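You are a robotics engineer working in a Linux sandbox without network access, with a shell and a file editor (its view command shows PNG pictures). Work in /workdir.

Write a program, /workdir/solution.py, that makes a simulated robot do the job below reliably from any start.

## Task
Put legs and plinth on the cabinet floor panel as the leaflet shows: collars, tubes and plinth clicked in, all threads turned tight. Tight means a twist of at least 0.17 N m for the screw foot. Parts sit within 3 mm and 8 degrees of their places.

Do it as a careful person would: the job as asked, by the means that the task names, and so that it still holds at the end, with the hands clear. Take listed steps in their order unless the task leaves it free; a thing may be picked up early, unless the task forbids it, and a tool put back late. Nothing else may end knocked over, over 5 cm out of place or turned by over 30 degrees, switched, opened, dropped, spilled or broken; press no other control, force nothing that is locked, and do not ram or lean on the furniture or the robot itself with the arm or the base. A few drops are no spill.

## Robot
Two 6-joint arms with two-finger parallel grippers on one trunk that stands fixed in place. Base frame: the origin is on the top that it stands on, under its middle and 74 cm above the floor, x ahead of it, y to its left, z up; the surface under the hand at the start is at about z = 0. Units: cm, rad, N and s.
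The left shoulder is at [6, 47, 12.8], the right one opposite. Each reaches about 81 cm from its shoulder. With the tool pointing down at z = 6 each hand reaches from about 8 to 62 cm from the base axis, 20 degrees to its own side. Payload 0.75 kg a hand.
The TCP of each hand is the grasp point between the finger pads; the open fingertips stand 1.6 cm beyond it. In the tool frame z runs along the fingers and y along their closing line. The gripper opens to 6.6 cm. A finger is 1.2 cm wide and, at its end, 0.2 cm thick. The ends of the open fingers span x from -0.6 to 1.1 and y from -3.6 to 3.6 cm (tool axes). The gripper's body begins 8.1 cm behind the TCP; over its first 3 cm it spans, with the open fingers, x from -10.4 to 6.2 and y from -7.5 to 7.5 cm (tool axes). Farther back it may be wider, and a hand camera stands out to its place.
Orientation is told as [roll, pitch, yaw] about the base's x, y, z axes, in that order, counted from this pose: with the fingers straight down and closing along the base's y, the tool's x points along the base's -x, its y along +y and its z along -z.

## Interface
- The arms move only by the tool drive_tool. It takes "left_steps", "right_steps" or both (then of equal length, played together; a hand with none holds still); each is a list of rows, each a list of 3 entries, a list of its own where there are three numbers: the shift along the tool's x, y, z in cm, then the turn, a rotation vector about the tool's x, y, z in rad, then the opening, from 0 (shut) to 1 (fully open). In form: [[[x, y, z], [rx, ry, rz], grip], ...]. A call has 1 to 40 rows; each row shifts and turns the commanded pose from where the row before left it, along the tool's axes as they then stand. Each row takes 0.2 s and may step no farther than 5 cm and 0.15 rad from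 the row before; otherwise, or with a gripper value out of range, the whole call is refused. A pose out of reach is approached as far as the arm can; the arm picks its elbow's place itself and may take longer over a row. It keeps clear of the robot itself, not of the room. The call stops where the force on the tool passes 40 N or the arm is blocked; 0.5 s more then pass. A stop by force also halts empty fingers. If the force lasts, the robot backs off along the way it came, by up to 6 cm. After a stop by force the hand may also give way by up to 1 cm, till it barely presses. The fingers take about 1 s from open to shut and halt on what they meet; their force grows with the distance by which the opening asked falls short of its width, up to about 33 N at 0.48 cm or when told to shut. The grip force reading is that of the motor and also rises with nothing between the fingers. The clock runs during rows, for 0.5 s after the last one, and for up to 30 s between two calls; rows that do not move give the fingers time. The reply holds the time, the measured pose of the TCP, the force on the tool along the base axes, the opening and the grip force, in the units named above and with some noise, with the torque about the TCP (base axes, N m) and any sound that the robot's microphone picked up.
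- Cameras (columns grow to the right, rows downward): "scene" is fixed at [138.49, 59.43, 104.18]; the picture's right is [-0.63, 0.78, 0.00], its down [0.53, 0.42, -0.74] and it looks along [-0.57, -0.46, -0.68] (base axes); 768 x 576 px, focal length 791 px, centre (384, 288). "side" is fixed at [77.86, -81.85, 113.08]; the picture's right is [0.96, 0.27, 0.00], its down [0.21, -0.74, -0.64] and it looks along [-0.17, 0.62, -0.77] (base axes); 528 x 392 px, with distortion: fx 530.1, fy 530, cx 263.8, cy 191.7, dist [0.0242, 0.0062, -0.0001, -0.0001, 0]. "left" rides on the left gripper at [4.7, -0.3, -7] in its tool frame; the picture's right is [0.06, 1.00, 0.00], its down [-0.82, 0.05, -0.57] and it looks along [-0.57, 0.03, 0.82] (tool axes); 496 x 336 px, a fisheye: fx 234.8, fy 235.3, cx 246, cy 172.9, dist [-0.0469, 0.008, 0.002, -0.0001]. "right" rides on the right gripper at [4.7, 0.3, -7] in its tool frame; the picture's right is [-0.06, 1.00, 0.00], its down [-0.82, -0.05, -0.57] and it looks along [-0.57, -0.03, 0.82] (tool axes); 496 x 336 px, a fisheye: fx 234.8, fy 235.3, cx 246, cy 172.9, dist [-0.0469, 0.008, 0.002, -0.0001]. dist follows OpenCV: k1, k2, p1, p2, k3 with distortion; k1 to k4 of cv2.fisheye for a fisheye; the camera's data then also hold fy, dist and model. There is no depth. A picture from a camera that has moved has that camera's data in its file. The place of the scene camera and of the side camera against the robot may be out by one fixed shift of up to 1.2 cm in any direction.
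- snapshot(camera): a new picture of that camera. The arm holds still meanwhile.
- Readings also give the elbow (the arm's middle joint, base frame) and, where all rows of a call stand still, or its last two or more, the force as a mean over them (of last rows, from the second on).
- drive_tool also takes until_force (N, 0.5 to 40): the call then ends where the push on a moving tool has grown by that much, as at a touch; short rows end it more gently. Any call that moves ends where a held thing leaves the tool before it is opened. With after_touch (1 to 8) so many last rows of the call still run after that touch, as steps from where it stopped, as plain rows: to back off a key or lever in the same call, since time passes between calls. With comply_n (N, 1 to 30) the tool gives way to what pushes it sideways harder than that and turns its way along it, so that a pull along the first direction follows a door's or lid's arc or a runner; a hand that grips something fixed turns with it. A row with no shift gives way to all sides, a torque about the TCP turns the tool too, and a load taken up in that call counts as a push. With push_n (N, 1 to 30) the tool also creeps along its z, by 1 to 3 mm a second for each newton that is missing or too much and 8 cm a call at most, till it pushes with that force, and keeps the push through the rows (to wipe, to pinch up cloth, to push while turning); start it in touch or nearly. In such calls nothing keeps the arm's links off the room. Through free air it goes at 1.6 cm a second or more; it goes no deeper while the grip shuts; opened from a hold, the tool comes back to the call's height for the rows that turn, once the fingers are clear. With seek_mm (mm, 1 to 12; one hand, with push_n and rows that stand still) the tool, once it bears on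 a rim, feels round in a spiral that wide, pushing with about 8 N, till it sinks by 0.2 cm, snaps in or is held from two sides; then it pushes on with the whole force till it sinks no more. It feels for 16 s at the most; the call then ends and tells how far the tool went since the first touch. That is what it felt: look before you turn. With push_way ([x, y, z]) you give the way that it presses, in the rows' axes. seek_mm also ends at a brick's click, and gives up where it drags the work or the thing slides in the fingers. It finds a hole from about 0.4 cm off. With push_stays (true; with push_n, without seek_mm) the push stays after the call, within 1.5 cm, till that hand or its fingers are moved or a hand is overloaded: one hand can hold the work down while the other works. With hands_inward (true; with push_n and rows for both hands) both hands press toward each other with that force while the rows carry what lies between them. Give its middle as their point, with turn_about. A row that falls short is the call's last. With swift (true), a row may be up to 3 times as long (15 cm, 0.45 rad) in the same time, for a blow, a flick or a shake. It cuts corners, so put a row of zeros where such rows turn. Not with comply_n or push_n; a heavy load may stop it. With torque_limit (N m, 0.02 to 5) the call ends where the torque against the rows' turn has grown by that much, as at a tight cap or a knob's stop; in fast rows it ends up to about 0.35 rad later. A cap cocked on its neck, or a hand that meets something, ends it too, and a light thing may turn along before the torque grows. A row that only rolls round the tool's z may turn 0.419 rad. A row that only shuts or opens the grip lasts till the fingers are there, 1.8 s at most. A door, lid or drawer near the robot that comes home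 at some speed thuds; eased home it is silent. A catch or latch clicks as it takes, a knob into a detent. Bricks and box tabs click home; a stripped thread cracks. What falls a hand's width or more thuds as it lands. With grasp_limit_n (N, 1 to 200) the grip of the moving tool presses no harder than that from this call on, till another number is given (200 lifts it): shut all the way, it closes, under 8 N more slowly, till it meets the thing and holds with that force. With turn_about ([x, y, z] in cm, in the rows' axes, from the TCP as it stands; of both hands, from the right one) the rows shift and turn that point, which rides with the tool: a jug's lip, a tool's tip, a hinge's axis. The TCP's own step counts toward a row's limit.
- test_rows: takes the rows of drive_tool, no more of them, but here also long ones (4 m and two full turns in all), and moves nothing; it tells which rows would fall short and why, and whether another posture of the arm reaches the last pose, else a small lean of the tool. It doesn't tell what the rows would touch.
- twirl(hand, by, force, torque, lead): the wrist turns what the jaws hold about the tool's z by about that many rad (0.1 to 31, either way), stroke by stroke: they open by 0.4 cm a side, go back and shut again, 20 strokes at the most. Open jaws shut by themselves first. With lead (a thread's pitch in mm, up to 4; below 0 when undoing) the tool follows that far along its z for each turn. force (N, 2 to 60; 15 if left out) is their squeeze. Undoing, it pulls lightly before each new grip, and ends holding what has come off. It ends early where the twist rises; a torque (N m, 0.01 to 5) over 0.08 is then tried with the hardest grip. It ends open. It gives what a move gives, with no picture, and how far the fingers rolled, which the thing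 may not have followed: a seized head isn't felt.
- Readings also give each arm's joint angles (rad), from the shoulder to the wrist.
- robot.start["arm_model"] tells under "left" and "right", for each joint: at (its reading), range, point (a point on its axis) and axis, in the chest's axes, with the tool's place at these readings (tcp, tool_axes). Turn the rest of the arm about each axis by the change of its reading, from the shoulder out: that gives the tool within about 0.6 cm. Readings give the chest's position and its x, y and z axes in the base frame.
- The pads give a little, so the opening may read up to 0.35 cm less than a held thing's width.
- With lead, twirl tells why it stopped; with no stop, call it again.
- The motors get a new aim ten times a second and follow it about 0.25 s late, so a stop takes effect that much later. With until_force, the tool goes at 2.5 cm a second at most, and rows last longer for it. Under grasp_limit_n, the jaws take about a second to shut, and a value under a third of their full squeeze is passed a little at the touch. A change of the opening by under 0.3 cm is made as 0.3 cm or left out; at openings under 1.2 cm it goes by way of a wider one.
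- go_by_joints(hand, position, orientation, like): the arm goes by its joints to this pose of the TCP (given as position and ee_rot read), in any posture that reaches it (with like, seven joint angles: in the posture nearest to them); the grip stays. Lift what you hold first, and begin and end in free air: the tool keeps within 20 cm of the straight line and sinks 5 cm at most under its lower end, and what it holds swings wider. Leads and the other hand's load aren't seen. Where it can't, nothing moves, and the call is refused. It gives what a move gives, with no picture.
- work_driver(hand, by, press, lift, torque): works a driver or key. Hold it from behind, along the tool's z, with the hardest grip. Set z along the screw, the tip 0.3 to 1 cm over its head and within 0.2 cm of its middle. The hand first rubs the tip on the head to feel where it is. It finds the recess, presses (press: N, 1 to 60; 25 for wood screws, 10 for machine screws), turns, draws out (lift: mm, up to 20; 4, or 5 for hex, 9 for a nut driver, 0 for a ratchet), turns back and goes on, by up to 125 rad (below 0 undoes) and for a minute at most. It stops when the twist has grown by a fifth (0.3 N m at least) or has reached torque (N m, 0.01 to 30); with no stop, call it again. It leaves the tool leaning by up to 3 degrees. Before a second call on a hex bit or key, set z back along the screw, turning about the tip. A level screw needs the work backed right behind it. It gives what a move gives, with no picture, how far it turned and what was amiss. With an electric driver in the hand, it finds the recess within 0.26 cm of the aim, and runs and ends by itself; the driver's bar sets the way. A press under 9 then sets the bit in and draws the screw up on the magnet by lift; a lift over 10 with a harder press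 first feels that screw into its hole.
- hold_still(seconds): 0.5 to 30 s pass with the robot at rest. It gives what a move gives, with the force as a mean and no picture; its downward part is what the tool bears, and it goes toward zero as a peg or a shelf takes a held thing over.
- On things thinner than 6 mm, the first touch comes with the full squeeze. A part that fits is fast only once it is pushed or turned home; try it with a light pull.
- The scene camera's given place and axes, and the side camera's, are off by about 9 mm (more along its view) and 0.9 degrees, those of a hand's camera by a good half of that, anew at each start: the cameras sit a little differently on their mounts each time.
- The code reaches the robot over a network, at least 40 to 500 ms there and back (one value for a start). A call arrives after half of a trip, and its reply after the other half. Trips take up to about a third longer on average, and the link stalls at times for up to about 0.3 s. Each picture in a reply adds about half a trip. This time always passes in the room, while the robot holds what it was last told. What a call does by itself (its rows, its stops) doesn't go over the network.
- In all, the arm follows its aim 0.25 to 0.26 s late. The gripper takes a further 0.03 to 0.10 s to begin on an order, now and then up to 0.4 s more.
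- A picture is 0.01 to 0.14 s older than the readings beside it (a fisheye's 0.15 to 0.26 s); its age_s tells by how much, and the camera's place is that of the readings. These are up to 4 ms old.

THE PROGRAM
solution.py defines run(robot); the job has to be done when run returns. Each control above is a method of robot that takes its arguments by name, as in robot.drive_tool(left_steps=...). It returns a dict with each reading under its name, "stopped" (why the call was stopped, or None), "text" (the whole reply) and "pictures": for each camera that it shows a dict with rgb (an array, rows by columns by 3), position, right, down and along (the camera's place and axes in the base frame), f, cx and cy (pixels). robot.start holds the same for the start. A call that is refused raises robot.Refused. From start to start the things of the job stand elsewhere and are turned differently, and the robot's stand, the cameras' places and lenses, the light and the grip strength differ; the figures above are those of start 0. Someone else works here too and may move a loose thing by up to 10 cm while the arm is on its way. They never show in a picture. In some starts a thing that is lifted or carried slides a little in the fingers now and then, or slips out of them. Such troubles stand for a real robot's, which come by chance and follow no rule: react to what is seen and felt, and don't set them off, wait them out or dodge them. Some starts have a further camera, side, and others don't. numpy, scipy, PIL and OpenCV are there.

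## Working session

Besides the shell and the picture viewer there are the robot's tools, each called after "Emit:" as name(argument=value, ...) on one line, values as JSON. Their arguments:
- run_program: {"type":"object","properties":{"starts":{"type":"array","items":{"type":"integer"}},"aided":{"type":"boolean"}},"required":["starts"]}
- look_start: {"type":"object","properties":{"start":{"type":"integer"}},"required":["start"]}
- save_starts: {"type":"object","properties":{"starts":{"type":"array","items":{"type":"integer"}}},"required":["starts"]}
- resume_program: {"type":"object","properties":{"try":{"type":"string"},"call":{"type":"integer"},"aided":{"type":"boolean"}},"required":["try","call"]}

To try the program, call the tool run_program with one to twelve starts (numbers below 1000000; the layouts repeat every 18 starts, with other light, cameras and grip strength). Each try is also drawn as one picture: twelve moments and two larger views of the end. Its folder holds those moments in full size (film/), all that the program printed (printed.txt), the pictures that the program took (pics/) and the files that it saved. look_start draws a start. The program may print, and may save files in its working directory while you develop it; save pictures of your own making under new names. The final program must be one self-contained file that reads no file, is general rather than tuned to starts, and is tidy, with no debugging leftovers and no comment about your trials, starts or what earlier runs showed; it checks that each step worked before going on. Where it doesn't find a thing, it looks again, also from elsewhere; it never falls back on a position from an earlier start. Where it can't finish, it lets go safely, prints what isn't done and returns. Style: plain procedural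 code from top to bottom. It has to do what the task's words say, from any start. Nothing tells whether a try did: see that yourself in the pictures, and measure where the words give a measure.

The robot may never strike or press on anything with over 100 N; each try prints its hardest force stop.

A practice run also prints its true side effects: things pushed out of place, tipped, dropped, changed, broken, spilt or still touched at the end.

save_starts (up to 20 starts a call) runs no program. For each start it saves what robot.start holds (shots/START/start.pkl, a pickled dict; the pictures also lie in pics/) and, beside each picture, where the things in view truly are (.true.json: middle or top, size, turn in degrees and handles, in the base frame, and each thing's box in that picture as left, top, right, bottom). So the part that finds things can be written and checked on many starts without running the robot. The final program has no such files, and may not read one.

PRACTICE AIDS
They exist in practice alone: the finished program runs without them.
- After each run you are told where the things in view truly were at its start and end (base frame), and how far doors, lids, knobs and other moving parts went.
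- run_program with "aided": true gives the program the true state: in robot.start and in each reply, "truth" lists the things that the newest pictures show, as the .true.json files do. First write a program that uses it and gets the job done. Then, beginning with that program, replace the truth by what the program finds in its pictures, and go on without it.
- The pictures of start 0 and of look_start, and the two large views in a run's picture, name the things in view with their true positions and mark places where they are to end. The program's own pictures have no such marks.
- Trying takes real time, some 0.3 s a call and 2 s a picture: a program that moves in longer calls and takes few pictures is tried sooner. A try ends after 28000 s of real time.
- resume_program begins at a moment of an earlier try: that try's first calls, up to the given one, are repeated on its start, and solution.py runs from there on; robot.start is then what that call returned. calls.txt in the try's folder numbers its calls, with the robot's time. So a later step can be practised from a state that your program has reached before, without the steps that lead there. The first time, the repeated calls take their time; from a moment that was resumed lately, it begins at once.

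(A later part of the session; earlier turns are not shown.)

```bash
cd /workdir/dev; cat p4_fit.py p4b_find.py
```

```text
# ---------------------------------------------------------------- fitting the shapes to a picture

def picture(pic):
    """The picture with its float copy, its gain in each channel and the colours that things should have in it."""
    return dict(pic, image=pic["rgb"].astype(np.float32), gain=np.ones(3), colours=COLOURS)


def judge_light(pic, C, things, before=1.0):
    """Set a picture's gain and colours by how bright it shows the mat, the panel and the plinth."""
    uv = pixel_grid(pic, 10)
    colour = render(pic, C, things, uv)[1]
    known = np.isin(colour, (MAT, WHITE, BLUE)) & in_picture(pic, uv)
    gains = np.geomspace(0.5, 2.6, 120)
    wanted = np.minimum(COLOURS[colour[known]] * gains[:, None, None], 255)
    misfit = np.minimum(np.log(wanted / (sample(pic["image"], uv)[known] + 1)) ** 2, 0.2) * (1 + (colour[known, None] == MAT))
    pic["gain"] = gains[(misfit.sum(1) + 3 * np.log(gains[:, None] / before) ** 2).argmin(0)]
    pic["colours"] = np.minimum(COLOURS * pic["gain"], 255)


def visible_edges(pic, C, things, used):
    """The edges that the things numbered in `used` should show from the camera pose C."""
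    eye, to_camera = C[:3, 3], inv(C)
    rows = [outline(things[k], eye) for k in used]
    owner = np.concatenate([np.full(len(r), k) for k, r in zip(used, rows)])
    local = np.vstack([r[:, :3] for r in rows])
    P = np.vstack([put(things[k]["T"], r[:, :3]) for k, r in zip(used, rows)])
    D = np.vstack([r[:, 3:] @ things[k]["T"][:3, :3].T for k, r in zip(used, rows)])
    Pc = put(to_camera, P)
    uv = project(pic, Pc)
    along = project(pic, put(to_camera, P + 0.01 * D)) - uv
    keep = in_picture(pic, uv, 5) & (Pc[:, 2] > 0)
    owner, local, P, uv, along = owner[keep], local[keep], P[keep], uv[keep], along[keep]
    normal = unit(along)[:, ::-1] * [1, -1]
    steps = np.array([-2.5, -0.3, 0.3, 2.5])
    depth, colour, hit = render(pic, C, things, uv[:, None] + normal[:, None] * steps[:, None])
    keep = (colour[:, 0] == colour[:, 1]) & (colour[:, 2] == colour[:, 3]) & (colour[:, 1] != colour[:, 2])
    keep &= (depth[:, 1:3].min(1) > np.linalg.norm(P - eye, axis=1) * 0.97 - 0.1) & (hit[:, 1:3] == owner[:, None]).any(1)
    keep &= (colour != FINGER).all(1)
    keep &= (colour != ROOM).all(1) | np.isin(colour, (BLACK, WHITE)).any(1)
    keep &= np.linalg.norm(pic["colours"][colour[:, 2]] - pic["colours"][colour[:, 1]], axis=1) > 55 * min(1, pic["gain"].mean())
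    return {"owner": owner[keep], "local": local[keep], "uv": uv[keep], "normal": normal[keep],
            "sides": colour[keep, 1:3], "weight": np.minimum(1, np.linalg.norm(along[keep], axis=1) * 100 * 0.25 / 2.5)}


def edge_strength(pic, edges, reach):
    """How well the picture matches each edge at every half pixel along its normal."""
    steps = np.arange(-reach - 2, reach + 2.01, 0.5)
    at = edges["uv"][:, None] + edges["normal"][:, None] * steps[:, None]
    along = edges["normal"][:, None, ::-1] * [1, -1]
    line = (sample(pic["image"], at) + sample(pic["image"], at + along) + sample(pic["image"], at - along)) / 3
    a, b = pic["colours"][edges["sides"][:, 0]], pic["colours"][edges["sides"][:, 1]]
    level = np.einsum("nsc,nc->ns", line, (b - a) / ((b - a) ** 2).sum(1)[:, None])
    strength = level[:, 6:-2] - level[:, 2:-6]
    bright = np.log(line.mean(2) + 15)
    off = np.maximum(np.abs(bright[:, :-8] - np.log(a.mean(1) + 15)[:, None]), np.abs(bright[:, 8:] - np.log(b.mean(1) + 15)[:, None]))
    likeness = np.exp(-(np.maximum(off - 0.35, 0) / 0.35) ** 2) * in_picture(pic, at[:, 4:-4], 2)
    return steps[4:-4], strength, likeness


def find_edges(pic, edges, reach):
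    """How far along its normal each edge shows, and whether it shows at all."""
    steps, strength, likeness = edge_strength(pic, edges, reach)
    peak = np.zeros_like(strength, bool)
    peak[:, 1:-1] = (strength[:, 1:-1] >= strength[:, :-2]) & (strength[:, 1:-1] > strength[:, 2:])
    score = np.minimum(strength, 0.6) * likeness * peak
    k = np.clip((score * (1 - 0.4 * (steps / reach) ** 2)).argmax(1), 1, len(steps) - 2)
    i = np.arange(len(k))
    a, b, c = strength[i, k - 1], strength[i, k], strength[i, k + 1]
    return steps[k] + 0.5 * np.clip(0.5 * (c - a) / (2 * b - a - c + 1e-9), -1, 1), score[i, k] > 0.15


def edge_slopes(pic, C, things, edges):
    """Where each edge lies, and the pixels that it moves along its normal per shift of its thing."""
    poses = np.array([t["T"] for t in things])[edges["owner"]]
    P = np.einsum("nij,nj->ni", poses[:, :3, :3], edges["local"]) + poses[:, :3, 3]
    to_camera = inv(C)
    return P, np.stack([((project(pic, put(to_camera, P + 0.01 * e)) - edges["uv"]) * edges["normal"]).sum(1) * 100 for e in np.eye(3)], 1)


def fit(pic, C, things, spread, free=None, used=None, reaches=(12, 8, 5, 3, 2, 2)):
    """Fit the camera's pose, and the poses of the free things, to the edges in a picture.

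    spread is the covariance of the camera's guess, and free maps a thing's number to the covariance of its guess.
    The free things are updated in place. Returns the camera's pose, the covariance of all that was fitted
    and, for each thing, how many edges it should show against known things and how many of them were found."""
    free = free or {}
    used = [k for k, t in enumerate(things) if t["kind"] != "finger"] if used is None else used
    riders = {k: [k] + [i for i, t in enumerate(things) if "hole" in t and things[k]["kind"] == "panel"] for k in free}
    n = 6 + 6 * len(free)
    prior = np.zeros((n, n))
    for j, S in enumerate([spread] + list(free.values())):
        prior[6 * j:6 * j + 6, 6 * j:6 * j + 6] = np.linalg.inv(S)
    guesses = [C] + [things[k]["T"] for k in free]
    H, seen = prior, np.zeros((len(things), 2))
    for reach in reaches:
        edges = visible_edges(pic, C, things, used)
        if len(edges["uv"]) < 5:
            break
        offset, found = find_edges(pic, edges, reach)
        P, g = edge_slopes(pic, C, things, edges)
        J = np.hstack([-g, -np.cross(P - C[:3, 3], g)] + [np.hstack([g, np.cross(P - things[k]["T"][:3, 3], g)])
                                                         * np.isin(edges["owner"], riders[k])[:, None] for k in free])
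        drift = np.concatenate([gap(a, b) for a, b in zip([C] + [things[k]["T"] for k in free], guesses)])
        step = np.zeros(n)
        for width in np.geomspace(reach, max(0.5, reach / 6), 6):
            w = found * edges["weight"] / (1 + ((offset - J @ step) / width) ** 2) ** 2 / max(1.0, width) ** 2
            H = prior + (J.T * w) @ J
            step = np.linalg.solve(H, (J.T * w) @ offset - prior @ drift)
        C = nudged(C, step[:6])
        for j, k in enumerate(free):
            origin = things[k]["T"][:3, 3]
            move = nudged(pose(origin), step[6 + 6 * j:12 + 6 * j]) @ pose(-origin)
            for i in riders[k]:
                things[i]["T"] = move @ things[i]["T"]
        good = found & (np.abs(offset - J @ step) < 1.0)
        sure = edges["weight"] * (edges["sides"] != ROOM).all(1)
        seen = np.stack([np.bincount(edges["owner"], w, len(things)) for w in (sure, sure * good)], 1)
    return C, np.linalg.inv(H), seen


def share(seen):
    return seen[..., 1].sum() / max(seen[..., 0].sum(), 1)


def covariance(shift, turn):
    return np.diag(np.r_[np.ones(3) * shift, np.ones(3) * turn] ** 2)


def level(shift, turn=1e-3):
    """The covariance of a thing that stands on a level face."""
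    return covariance([shift, shift, 1e-3], [1e-4, 1e-4, turn])


def align_roughly(pic, C, things, spread):
    """The camera pose within its spread at which the picture's light and dark best match the things."""
    h, w = pic["rgb"].shape[:2]
    uv = pixel_grid(pic, 9)
    solid = [t for t in things if t["kind"] != "finger" and not t.get("held")]
    carried = [t for t in things if t["kind"] == "finger" or t.get("held")]
    depth, colour, _ = render(pic, C, solid, uv)
    clear = (render(pic, C, carried, uv)[2] < 0) & in_picture(pic, uv, 0)
    mask = cv2.resize(cv2.erode(clear.astype(np.float32), np.ones((2, 2))), (w, h))
    keep = (colour != ROOM) & (depth < 80)
    P, wanted = rays(pic, uv[keep]) @ C[:3, :3].T * depth[keep, None], np.log(COLOURS[colour[keep]] + 20)
    wanted = np.c_[wanted.mean(1), 1.5 * (wanted[:, 0] - wanted[:, 2])]
    image = np.log(pic["image"] + 20)
    image = np.dstack([image.mean(2), 1.5 * (image[..., 0] - image[..., 2]), mask])
    image = cv2.GaussianBlur(image, (0, 0), 1.5)
    random = np.random.default_rng(0)
    prior = np.linalg.inv(spread)
    mean, S = np.zeros(6), spread
    for _ in range(7):
        tries = np.vstack([mean, random.multivariate_normal(mean, S, 250)])
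        at = project(pic, (P - tries[:, None, :3]) @ (rot(tries[:, 3:]) @ C[:3, :3]))
        got = sample(image, at)
        weight = got[..., 2:] * in_picture(pic, at, 0)[..., None]
        total = weight.sum(1, keepdims=True) + 1e-6
        a = got[..., :2] - (got[..., :2] * weight).sum(1, keepdims=True) / total
        b = wanted - (wanted * weight).sum(1, keepdims=True) / total
        score = (a * b * weight).sum((1, 2)) / np.sqrt((a * a * weight).sum((1, 2)) * (b * b * weight).sum((1, 2)) + 1e-6)
        score -= 0.003 * np.einsum("ni,ij,nj->n", tries, prior, tries)
        best = tries[np.argsort(-score)[:20]]
        S = 0.7 * np.cov(best.T) + 0.3 * S
        mean = best.mean(0)
    return nudged(C, mean)


def fit_mount(pic, mount, width):
    """Where the hand's camera really sits, told by the outline of the fingers, and the share of it that was found."""
    blades = [{"kind": "blade", "T": f["T"], "shape": [dict(f["shape"][0], colour=BLACK)]} for f in fingers(np.eye(4), width)]
    edges = visible_edges(pic, mount, blades, [0, 1])
    P = np.array([put(blades[k]["T"], p) for k, p in zip(edges["owner"], edges["local"])])
    outward = np.where(edges["sides"][:, :1] == BLACK, 3, -3) * edges["normal"]
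    grey = np.log(cv2.GaussianBlur(pic["image"].mean(2), (0, 0), 1.5) + 20)
    span = np.arange(-1.8, 1.81, 0.15)
    tries = np.stack(np.meshgrid(span, span, span), -1).reshape(-1, 3)
    uv = project(pic, (P - mount[:3, 3] - tries[:, None]) @ mount[:3, :3])
    score = np.clip(sample(grey, uv + outward) - sample(grey, uv - outward), -1, 0.8).mean(1)
    best = score.argmax()
    pic = dict(pic, colours=COLOURS.copy())
    pic["colours"][[BLACK, ROOM]] = np.median(sample(pic["image"], np.stack([uv[best] - outward, uv[best] + outward])), 1)
    mount = fit(pic, shifted(mount, tries[best]), blades, covariance(0.5, 0.005), reaches=(8, 5, 3, 2, 2))[0]
    edges = visible_edges(pic, mount, blades, [0, 1])
    if len(edges["uv"]) < 5:
        return mount, 0.0
    offset, found = find_edges(pic, edges, 2)
    return mount, np.mean(found & (np.abs(offset) < 1))

# ---------------------------------------------------------------- finding the kit and its loose parts

KIT = {"collar": 4, "tube": 4, "clip": 2, "foot": 4}


def guess_panel(pic, C):
    """The poses at which the picture, seen from above, is most like a white panel on a darker ground."""
    xs, ys, span = np.arange(-5, 115, 0.5), np.arange(-75, 75, 0.5), np.arange(-30, 30.1, 0.5)
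    uv = project(pic, put(inv(C), np.stack(np.broadcast_arrays(xs[:, None], ys, PANEL_TOP), -1)))
    image = np.log(sample(pic["image"].mean(2), uv) + 20)
    image += np.random.default_rng(0).normal(0, 0.05, image.shape).astype(np.float32)
    yaws, scores, poses = np.radians(np.arange(0, 360, 4)), [], []
    for yaw in yaws:
        x, y, _ = np.moveaxis(np.stack(np.broadcast_arrays(span[:, None], span, 0), -1) @ rot(UP * yaw), -1, 0)
        white, ground = (np.abs(x) < 10.5) & (np.abs(y) < 19), (x > -16) & (x < 11.5) & (np.abs(y) < 24)
        scores.append(cv2.matchTemplate(image, np.float32(white), cv2.TM_CCOEFF_NORMED, mask=np.float32(ground)))
    scores = np.nan_to_num(scores)
    for _ in range(6):
        k, i, j = np.unravel_index(scores.argmax(), scores.shape)
        scores[:, max(i - 24, 0):i + 24, max(j - 24, 0):j + 24] = -1
        poses += [pose([xs[i] + 30, ys[j] + 30, PANEL_TOP], rot(UP * (yaws[k] + flip))) for flip in (0, np.pi)]
    return poses


def find_kit(pic):
    """The panel, the board under it and the plinth in the board's stand as one picture shows them, or None."""
    spread, fits = covariance(1.2, 0.02), []
    for T in guess_panel(pic, camera_pose(pic)):
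        kit = [{"kind": "board", "T": T, "shape": SHAPES["panel"] + SHAPES["board"]}]
        judge_light(pic, camera_pose(pic), kit)
        C, _, seen = fit(pic, camera_pose(pic), kit, spread, {0: level(2, 0.1)}, reaches=(16, 12, 8, 5, 3, 2, 2))
        fits.append((seen[0, 1], C, kit[0]["T"]))
    _, C, T = max(fits, key=lambda f: f[0])
    things = [thing("panel", T), thing("board", T), thing("plinth", T @ pose(IN_STAND))]
    judge_light(pic, C, things)
    seen = fit(pic, C, things, spread, {0: level(1, 0.03), 2: level(0.5, 0.005)})[2]
    trace("kit", None, T[:3, 3], np.degrees(yaw_of(T)), [round(f[0]) for f in fits], seen.round().tolist(), pic["gain"])
    return things if share(seen[0]) > 0.55 and seen[:, 1].sum() > 60 else None


def footing(job, P):
    """Points brought down on what they stand on: the panel, the mat or the table."""
    P = P * [1, 1, 0] + (job["board"]["T"][2, 3] - PANEL_TOP) * UP
    for t, solid in ((job["board"], SHAPES["board"][1]), (job["panel"], SHAPES["panel"][0])):
        p = put(inv(t["T"]), P)[..., :2]
        P[((p > solid["low"][:2]) & (p < solid["high"][:2])).all(-1), 2] = t["T"][2, 3] + solid["high"][2]
    return P


def ground(job, step):
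    """A grid of points on and round the board."""
    x, y = np.meshgrid(np.arange(-29, 18, step), np.arange(-56, 56, step))
    return footing(job, put(job["board"]["T"], np.dstack([x, y, 0 * x])))


def sight(view):
    """A view with an image of its brightness, and of how far off the known things lie behind each pixel."""
    pic, C, things = view
    h, w = pic["rgb"].shape[:2]
    depth, colour, _ = render(pic, C, things, pixel_grid(pic, 4))
    depth = np.where(cv2.dilate(np.uint8(colour == FINGER), np.ones((5, 5))), 0, depth)
    bright = (cv2.GaussianBlur(pic["image"], (0, 0), 0.7) / pic["gain"]).mean(2)
    return pic, C, np.float32(np.dstack([bright, cv2.resize(np.float32(depth), (w, h), interpolation=cv2.INTER_NEAREST)]))


def brightness(seen_from, P):
    """How bright a table of points shows, and which of them are in plain view."""
    pic, C, image = seen_from
    p = put(inv(C), P)
    uv = project(pic, p)
    got = sample(image, uv)
    return got[..., 0], in_picture(pic, uv) & (np.linalg.norm(p, axis=-1) < got[..., 1])


def blackness(sights, P):
    """For rows of points: the sum of how black each is in the view that shows it least so, and how many are seen at all."""
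    least, seen = np.ones(P.shape[:-1]), np.zeros(P.shape[:-1], bool)
    for bright, sees in (brightness(s, P) for s in sights):
        least, seen = np.where(sees, np.minimum(least, np.clip((82 - bright) / 24, 0, 1)), least), seen | sees
    return (least * seen).sum(1), seen.sum(1)


def black_bodies(job, sights, kind):
    """Places, and how well the views show a part's body there as black and the air close round it as not."""
    around = np.random.default_rng(0).uniform([-4, -4, 0.2], [4, 4, 9.5], (30000, 3))
    d = distance([thing(kind, np.eye(4))], around)
    body, air = around[(d > -0.45) & (d < -0.12)][:100], around[(d > 0.4) & (d < 1.1)][:120]
    P = ground(job, 0.6).reshape(-1, 3)
    black, seen = blackness(sights, P[:, None] + body[:12])
    P = P[np.argsort(np.maximum(0.3 * seen, 2) - black)[:3000]]
    (a, m), (b, n) = (blackness(sights, P[:, None] + points) for points in (body, air))
    return P, a / np.maximum(m, 50) - b / np.maximum(n, 1)


def rings(job, sights):
    """Places, and how well the views show edges along the two rims of a clip that lies there."""
    step, rim = 0.125, SHAPES["clip"][0]
    P, span = ground(job, step), np.arange(-20, 21) * step
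    z = span + 1j * span[:, None]
    band = np.exp(-(np.minimum(abs(abs(z) - rim["r"]), abs(abs(z) - rim["bore"])) / 0.12) ** 2)
    kernel = band / band.sum() * np.exp(2j * np.angle(z))
    total, count = 0, 1
    for bright, sees in (brightness(s, P + rim["z"][1] * UP) for s in sights):
        dy, dx = np.gradient(np.log(bright + 20))
        field = np.exp(2j * np.arctan2(dy, dx)) * np.minimum(np.hypot(dx, dy) / 0.04, 1) * sees
        total = total + cv2.filter2D(field.real, -1, kernel.real) + cv2.filter2D(field.imag, -1, kernel.imag)
        count = count + cv2.filter2D(sees * 1.0, -1, abs(kernel))
    return P[::2, ::2].reshape(-1, 3), (total / count)[::2, ::2].ravel()


def candidates(job, sights, kind):
    """The likeliest poses of standing parts of a kind."""
    P, score = rings(job, sights) if kind == "clip" else black_bodies(job, sights, kind)
    best = []
    for p in P[np.argsort(-score)][:np.sum(score > 0.15)]:
        if len(best) < 20 and apart(p, best + known_parts(job), 2.5):
            best.append(thing(kind, pose(p)))
    return best


def known_parts(job):
    return [t for t in job["things"] if t["kind"] in KIT]


def apart(p, things, least):
    return all(np.hypot(*(p - t["T"][:3, 3])[:2]) > least for t in things)


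def match_outline(views, part):
    """Shift a part to where its outline best matches all views at once. Returns how much of it shows there."""
    span = np.arange(-1.35, 1.36, 0.15)
    shifts = np.array([(x, y, 0) for x in span for y in span])
    total, count = np.zeros(len(shifts)), 20
    for pic, C, things in views:
        edges = visible_edges(pic, C, things + [part], [len(things)])
        if len(edges["uv"]):
            uv = project(pic, put(inv(C), put(part["T"], edges["local"]) + shifts[:, None]))
            contrast = np.clip(0.6 * np.diff(np.log(pic["colours"][edges["sides"]].mean(2) + 20))[:, 0], -0.35, 0.35)
            a, b = (sample(pic["image"], uv + side * edges["normal"]).mean(2) + 20 for side in (-1.5, 1.5))
            total += np.clip(np.log(b / a) / np.copysign(np.maximum(abs(contrast), 0.1), contrast), -0.5, 1) @ edges["weight"]
            count += edges["weight"].sum()
    part["T"] = shifted(part["T"], shifts[total.argmax()])
    return total.max() / count


def missing(job, kind):
    return KIT[kind] - sum(t["kind"] == kind for t in job["things"])


def find_parts(job, views):
    """Add the loose parts that the views show to the job's things, as many as are missing of each kind."""
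    sights = [sight(view) for view in views]
    parts = [part for kind in KIT if missing(job, kind) for part in candidates(job, sights, kind)]
    for score, part in sorted(((match_outline(views, part), part) for part in parts), key=lambda pair: -pair[0]):
        kind = part["kind"]
        if score > 0.3 and missing(job, kind) and apart(part["T"][:3, 3], known_parts(job), 3.2):
            turned = [thing(kind, pose(part["T"][:3, 3], rot(UP * yaw))) for yaw in np.radians(np.arange(0, 360, 15 if kind == "clip" else 360))]
            scores = [match_outline(views, t) for t in turned]
            trace("found", None, kind, turned[np.argmax(scores)]["T"][:3, 3], 15 * np.argmax(scores), round(max(scores), 2))
            if max(scores) > (0.42 if kind == "clip" else 0.52):
                part = dict(turned[np.argmax(scores)], spread=level(0.3, 0.15 if kind == "clip" else 1e-3))
                for things in [job["things"]] + [view[2] for view in views]:
                    things.append(part)
```

```bash
cd /workdir/dev; cat p5_arm.py p6_move.py
```

```text
# ---------------------------------------------------------------- knowing where a hand really is

class Setback(Exception):
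    """A step went otherwise than planned."""


HANDS = ("left", "right")
FULL_WIDTH = 6.6
# What is unknown of an arm: its joints' offsets, a nudge of its base and a nudge of its tool.
ARM_SPREAD = np.r_[0.015, 0.025, 0.04, 0.06, 0.06, 0.06, 2.0, 2.0, 1.5, 0.008, 0.008, 0.02, [0.3] * 3, [0.015] * 3]


def corrected_model(model, errors):
    base = nudged(pose(model["points"][1]), errors[6:12]) @ pose(-model["points"][1])
    return {"at": model["at"] - errors[:6], "range": model["range"], "points": put(base, model["points"]),
            "axes": model["axes"] @ base[:3, :3].T, "tool": base @ model["tool"] @ pose(errors[12:15], rot(errors[15:]))}


def new_arm(start, hand):
    model = arm_from_model(start["arm_model"][hand], frame(start["chest position"], start["chest axes"]))
    q = inverse(model, read_pose(start, hand), read_joints(start, hand))[0]
    mount = inv(read_pose(start, hand)) @ camera_pose(start["pictures"][hand])
    return {"hand": hand, "model": model, "real": model, "errors": np.zeros(18), "doubt": np.diag(ARM_SPREAD ** 2),
            "q": q, "aim": q, "q_seen": q, "told_mount": mount, "mount": mount, "width": start[hand + "_width"],
            "grip": 1.0, "held": None, "in_hand": None, "way": np.zeros(6), "in_step": False, "parked": False,
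            "gain": 1.0, "way_back": None}


def tool_pose(arm):
    return forward(arm["real"], arm["q"])[0]


def note(job, reply):
    """Take over the readings of a reply."""
    for arm in job["arms"].values():
        arm["q"] = inverse(arm["model"], read_pose(reply, arm["hand"]), read_joints(reply, arm["hand"]))[0]
        arm["width"] = reply[arm["hand"] + "_width"]
        if arm["held"] is not None:
            arm["held"]["T"] = tool_pose(arm) @ arm["in_hand"]
    job["snaps"] += sum(line.startswith("heard") and ("snap" in line or "click" in line) for line in reply["text"].split("\n"))
    return reply


def camera_slopes(arm):
    C = tool_pose(arm) @ arm["mount"]
    return np.stack([gap(forward(corrected_model(arm["model"], arm["errors"] + 1e-4 * e), arm["q"])[0] @ arm["mount"], C) * 1e4
                     for e in np.eye(18)], 1)


def snapshot(job, camera):
    return picture(job["robot"].snapshot(camera=camera)["pictures"][camera])


def look(job, arm):
    """Take a picture with the hand's camera and fit the hand's pose, the panel and the loose parts to it.

    Returns the view: the picture, its camera's pose and all that it may show."""
    pic = snapshot(job, arm["hand"])
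    arm["q"] = inverse(arm["model"], camera_pose(pic) @ inv(arm["told_mount"]), arm["q"])[0]
    moved = min(1.0, np.linalg.norm(arm["q"] - arm["q_seen"]))
    arm["doubt"][12:, 12:] += covariance(0.05, 0.002) * (moved + 0.05)
    arm["q_seen"] = arm["q"]
    H = camera_slopes(arm)
    spread = H @ arm["doubt"] @ H.T + covariance(0.02, 0.001)
    guess = tool_pose(arm) @ arm["mount"]
    if arm["held"] is not None:
        arm["held"]["T"] = tool_pose(arm) @ arm["in_hand"]
    things = job["things"] + fingers(tool_pose(arm), arm["width"])
    used = [k for k, t in enumerate(job["things"]) if not t.get("held")]
    C, reaches = guess, (8, 5, 3, 2, 2)
    if np.trace(spread[3:, 3:]) > 0.015 ** 2:
        C, reaches = align_roughly(pic, guess, things, spread), (12, 8, 5, 3, 2, 2)
        things = job["things"] + fingers(C @ inv(arm["mount"]), arm["width"])
    judge_light(pic, C, things, arm["gain"])
    free = {k: things[k]["spread"] for k in used if "spread" in things[k] and "hole" not in things[k]}
    C, after, seen = fit(pic, C, things, spread, free, used, reaches)
    trace("look", arm, pic, C, things, seen, gap(C, guess))
    if share(seen) < 0.33:
        arm["doubt"] += np.diag(ARM_SPREAD ** 2) / 4
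        raise Setback(f"the {arm['hand']} hand's picture does not match the kit")
    for j, k in enumerate(free):
        things[k]["spread"] = after[6 + 6 * j:12 + 6 * j, 6 + 6 * j:12 + 6 * j] + level(0.03, 1e-4 if things[k]["kind"] in ROUND else 0.003)
    for t, counts in zip(things, seen):
        t["seen"] = counts
    gain = arm["doubt"] @ H.T @ np.linalg.inv(spread)
    arm["errors"] = arm["errors"] + gain @ gap(C, guess)
    arm["doubt"] = arm["doubt"] - gain @ (spread - after[:6, :6]) @ gain.T
    arm["real"], arm["gain"] = corrected_model(arm["model"], arm["errors"]), pic["gain"]
    return pic, C, job["things"] + fingers(C @ inv(arm["mount"]), arm["width"])


def look_from_afar(job, camera):
    """Take a picture with a fixed camera and fit that camera's pose and the panel's to it. Returns the view."""
    pic, things = snapshot(job, camera), list(job["things"])
    judge_light(pic, camera_pose(pic), things)
    used = [k for k, t in enumerate(things) if not t.get("held")]
    C, _, seen = fit(pic, camera_pose(pic), things, covariance(2, 0.025), {0: job["panel"]["spread"]}, used, (24, 16, 12, 8, 5, 3, 2, 2))
    trace("look", None, pic, C, things, seen, gap(C, camera_pose(pic)))
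    judge_light(pic, C, things)
    return pic, C, things


def shows(view, part):
    """Whether a view shows the part where it is believed to be: most of its outline, or for a black part its whole body."""
    pic, C, things = view
    trace("shows", None, part["kind"], part["seen"])
    if part["kind"] not in ROUND:
        return part["seen"][1] >= 0.3 * part["seen"][0] - 2
    if part["seen"][1] > max(6, 0.5 * part["seen"][0]):
        return True
    uv = project(pic, put(inv(C) @ part["T"], outline(part, C[:3, 3])[:, :3]))
    uv = np.stack(np.meshgrid(*np.linspace(uv.min(0), uv.max(0), 40).T), -1)
    own = (render(pic, C, things, uv)[2] == next(k for k, t in enumerate(things) if t is part)) & in_picture(pic, uv)
    own = cv2.erode(own.astype(np.uint8), np.ones((3, 3))) > 0
    dark = sample(pic["image"], uv).mean(2)[own] < 72 * pic["gain"].mean()
    trace("fill", None, part["kind"], part["seen"], own.sum(), dark.sum())
    return len(dark) > 100 and dark.mean() > 0.8


def refit(view, part, spread, reaches=(20, 14, 9, 6, 4, 3, 2, 2)):
    """Fit one part's pose to a view. Returns the covariance of that pose."""
    pic, C, things = view
    before = part["T"]
    k = next(k for k, t in enumerate(things) if t is part)
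    _, after, seen = fit(pic, C, things, covariance(1e-3, 1e-4), {k: spread}, [k], reaches)
    part["seen"] = seen[k]
    trace("refit", None, pic, C, things, seen, gap(part["T"], before))
    return after[6:, 6:]


def slide_spread(tool, part):
    """The covariance of a held part's pose: it may slide between the pads and pivot about them, and a clip may turn."""
    T = part["T"]
    lever = T[:3, 3] - (tool @ PAD)[:3, 3]
    ways = [np.r_[tool[:3, i] * s, 0, 0, 0] for i, s in enumerate((0.2, 0.04, 0.2))]
    ways += [np.r_[np.cross(tool[:3, i], lever), tool[:3, i]] * s for i, s in enumerate((0.006, 0.06, 0.006))]
    ways += [np.r_[0, 0, 0, T[:3, 2]] * 0.04 * (part["kind"] == "clip")]
    return np.array(ways).T @ np.array(ways)


def centred(kind, in_hand):
    """A part's pose in the hand after the fingers have drawn it to their middle and set it square to them."""
    if kind == "plinth":
        turn = np.cross(in_hand[:3, 0], np.array([0, np.sign(in_hand[1, 0]), 0]))
    else:
        turn = np.cross(in_hand[:3, 2], [0, -in_hand[1, 2], 0])
    at = put(in_hand, GRIP_AT[kind])
    return pose(at * [1, 0, 1], rot(turn)) @ pose(-at) @ in_hand


def look_at_held(job, arm):
    """Look, and measure how the held part sits in the fingers."""
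    part = arm["held"]
    view = look(job, arm)
    tool = view[1] @ inv(arm["mount"])
    part["T"] = tool @ arm["in_hand"]
    spread = refit(view, part, slide_spread(tool, part))
    if part["kind"] == "plinth":
        refit(look_from_afar(job, "scene"), part, spread + covariance(0.01, 1e-4), (5, 3, 2, 2))
    arm["in_hand"] = inv(tool) @ part["T"]
# ---------------------------------------------------------------- moving soft joints

SHOULDER = np.eye(6)[1]
STIFFNESS = np.array([105.0, 260.0, 330.0, 38.0, 100.0, 5.0])


def rows_through(arm, aims, rest=0, pace=1.0):
    """The rows that take the commanded pose through the given joint angles, with `rest` still rows at the end."""
    rows, T = [], forward(arm["model"], arm["aim"])[0]
    for aim in aims:
        start = arm["aim"]
        rates = np.array([forward(arm["model"], q)[1] @ (aim - start) for q in np.linspace(start, aim, 5)])
        shift, turn = np.linalg.norm(rates.reshape(-1, 2, 3), axis=2).max(0)
        n = int(max(shift / 3.2, turn / 0.11, np.abs(aim - start).max() / 0.11) / pace) + 1
        for i in range(1, n + 1):
            before, T = T, forward(arm["model"], start + (aim - start) * i / n)[0]
            step = inv(before) @ T
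            rows.append([step[:3, 3].tolist(), rotvec(step[:3, :3]).tolist(), arm["grip"]])
        arm["aim"] = aim
    return rows + [[[0, 0, 0], [0, 0, 0], arm["grip"]]] * rest


def play(job, arm, rows, **options):
    for i in range(0, len(rows), 40):
        reply = note(job, job["robot"].drive_tool(**{arm["hand"] + "_steps": rows[i:i + 40]}, **options))
        trace("drive", arm, reply)
        if reply["stopped"]:
            arm["aim"], arm["in_step"] = arm["q"], False
            break
    return reply


def drive(job, arm, aims, rest=0, pace=1.0, **options):
    return play(job, arm, rows_through(arm, aims, rest, pace), **options)


def get_in_step(job, arm):
    """Command a whole pose once, so that the program knows exactly where the rows' steps begin."""
    T = forward(arm["model"], arm["aim"])[0]
    note(job, job["robot"].go_by_joints(hand=arm["hand"], position=T[:3, 3].tolist(), like=np.insert(arm["aim"], 2, 0).tolist(),
                                        orientation=Rotation.from_matrix(T[:3, :3] @ TOOL_DOWN).as_euler("xyz").tolist()))
    arm["in_step"] = True


def set_grip(job, arm, width, rest=1, **options):
    arm["grip"] = float(np.clip(width / FULL_WIDTH, 0, 1))
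    return drive(job, arm, [], rest, **options)


def slack(arm, q):
    """How far each joint's aim must lie from q to bear the arm's weight, and how far beyond that to overcome friction."""
    T = forward(arm["model"], q)[0]
    wrist = T[:3, 3] - 16 * T[:3, 2] - arm["model"]["points"][1]
    r = np.hypot(wrist[0], wrist[1])
    return (-np.array([0, 0.007 + 0.0004 * r, 0.006 + 0.00012 * r, 0, -0.002, 0]),
            np.array([0.002, 0.009 + 0.00027 * r, 0.008, 0.003, 0.004, 0.003]))


def leading_aims(arm, qs):
    """The aims for going from the first of the given joint angles through the others, each leading by the joint's friction."""
    aims = []
    for before, q in zip(qs, qs[1:]):
        weight, friction = slack(arm, q)
        arm["way"] = np.where(np.abs(q - before) > 0.002, np.sign(q - before), arm["way"])
        aims.append(q + weight + arm["way"] * friction)
    return aims


def follow(job, arm, qs, rest=0):
    return drive(job, arm, leading_aims(arm, [arm["q"]] + qs), rest)


def solve(arm, T, near=None):
    q, short = inverse(arm["real"], T, arm["q"] if near is None else near)
    if not short < 1.5:
        raise Setback(f"the {arm['hand']} arm does not reach {T[:3, 3].round(1)}")
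    return q


def line_to(arm, T, step=1.0):
    """Joint angles along the straight line from the tool's pose to T."""
    now, q, qs = tool_pose(arm), arm["q"], []
    d = gap(T, now)
    n = int(max(np.linalg.norm(d[:3]) / step, np.linalg.norm(d[3:]) / 0.1)) + 1
    for i in range(1, n + 1):
        q = solve(arm, nudged(now, d * i / n), q)
        qs.append(q)
    return qs


def slopes_at(arm, q, in_hand):
    """The pose of a frame that rides with the tool, and its Jacobian."""
    T, J = forward(arm["real"], q)
    P = T @ in_hand
    return P, np.vstack([J[:3] + np.cross(J[3:].T, P[:3, 3] - T[:3, 3]).T, J[3:]])


def lowered_to(arm, in_hand, height):
    """The joint angles at which the shoulder alone has brought a frame in the hand to a height."""
    q = arm["q"]
    for _ in range(3):
        P, J = slopes_at(arm, q, in_hand)
        q = q + SHOULDER * (height - P[2, 3]) / J[2, 1]
    return q


def trim(job, arm, in_hand, goal, allowed, landing=False, tries=5):
    """Bring a frame in the hand to its goal by small moves, made as far as may be by the joints that stick least.

    With `landing` it is only lined up, so that lowering the shoulder will bring it there. Returns what is left of the way."""
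    for attempt in range(tries + 1):
        P, J = slopes_at(arm, lowered_to(arm, in_hand, goal[2, 3]) if landing else arm["q"], in_hand)
        e = gap(goal, P)
        trace("trim", arm, e)
        if np.abs(e / allowed).max() < 1 or attempt == tries:
            return e
        A, moving = J / allowed[:, None], np.ones(6, bool)
        for j, least in ((1, 0 if landing else 0.012), (0, 0.003), (2, 0.004), (3, 0.0015), (4, 0.0015), (5, 0.003), (5, 0)):
            step = np.linalg.solve((A * moving).T @ (A * moving) + np.diag([2e4, 3e3, 3e3, 500, 500, 500]), (A * moving).T @ (e / allowed))
            moving[j] &= abs(step[j]) >= least
        if landing:
            step[1] = 0
        way = np.where(step != 0, np.sign(step), arm["way"])
        way[1] = np.sign(step[1])
        aim = arm["aim"] + step + (way - arm["way"]) * slack(arm, arm["q"])[1]
        arm["way"] = way
        drive(job, arm, [aim], 1)


def bear_down(job, arm, q, point, force, rest=1):
    """Aim so that the hand, held at q, presses straight down on a point with about that force."""
    T, J = forward(arm["real"], q)
    torque = -force * (J[2] + J[3:].T @ np.cross(point - T[:3, 3], UP)) / 100
    weight, friction = slack(arm, q)
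    arm["way"] = SHOULDER * (force > 0)
    return drive(job, arm, [q + weight + arm["way"] * friction + torque / STIFFNESS], rest, 0.5)


def approach(azimuth, tilt):
    """The tool's axes when it points down and, by `tilt`, toward `azimuth`, with the fingers closing level."""
    return Rotation.from_euler("ZY", np.stack(np.broadcast_arrays(azimuth, -tilt), -1)).as_matrix() @ TOOL_DOWN


def bearing(arm, p):
    d = np.asarray(p)[:2] - arm["real"]["points"][1][:2]
    return np.arctan2(d[1], d[0])


def to_wrist(arm, T):
    """The way from the shoulder to the wrist with the tool at T."""
    wrist = put(inv(arm["real"]["tool"]), arm["real"]["points"][4])
    return T[..., :3, :3] @ wrist + T[..., :3, 3] - arm["real"]["points"][1]


def stretch(arm, T):
    return np.linalg.norm(to_wrist(arm, T), axis=-1)


def wrist_bend(arm, T):
    """How far the wrist stays from straight, where it could not turn freely, while the tool comes down to T."""
    w, z = to_wrist(arm, T), T[..., :3, 2]
    links = np.linalg.norm(np.diff(arm["real"]["points"][[1, 2, 4]], axis=0), axis=1).sum()
    out = unit(w * [1, 1, 0])
    slope = np.arcsin(unit(w)[..., 2]) - np.arccos(np.minimum(stretch(arm, T) / links, 1))
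    pitch = (z * out).sum(-1) * np.sin(slope) - z[..., 2] * np.cos(slope)
    return np.hypot(np.cross(out, z)[..., 2], np.maximum(pitch, 0)) * (pitch > -0.2)


def held_points(arm):
    if arm["held"] is None:
        return np.zeros((0, 3))
    return put(arm["in_hand"], outline(arm["held"], np.array([0, 0, 1e3]))[::4, :3])


def obstacles(job, *but):
    return [t for t in job["things"] if not t.get("held") and not any(t is b for b in but)] + job["kept_clear"]


def path_clearance(job, arm, qs):
    points = np.vstack([hand_points(max(arm["width"], arm["grip"] * FULL_WIDTH)), held_points(arm)])
    steps = [qs[0]] + [a + (b - a) * f for a, b in zip(qs, qs[1:])
                       for f in np.linspace(0, 1, int(np.abs(b - a).max() / 0.05) + 2)[1:]]
    P = np.array([put(forward(arm["real"], q)[0], points) for q in steps])
    return distance(obstacles(job), P).min(1)


def travel(job, arm, T, rest=1, margin=2.5):
    """Go to T by the joints, raising the arm on the way as far as is needed to stay clear, and come down at the end."""
    if not arm["in_step"]:
        get_in_step(job, arm)
    start, goal = arm["q"], solve(arm, T, np.array([bearing(arm, T[:3, 3]), 0.5, 1.2, 0, 1.2, 0]))
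    margin = min(margin, path_clearance(job, arm, [start])[0] - 0.3, path_clearance(job, arm, [goal])[0] - 0.3)
    for lift in np.arange(0.05, 0.5, 0.05):
        qs = [start - (lift - 0.05) * SHOULDER, goal - lift * SHOULDER, goal][int(lift < 0.06):]
        if path_clearance(job, arm, [start] + qs).min() > margin:
            break
    return follow(job, arm, qs, rest)
```

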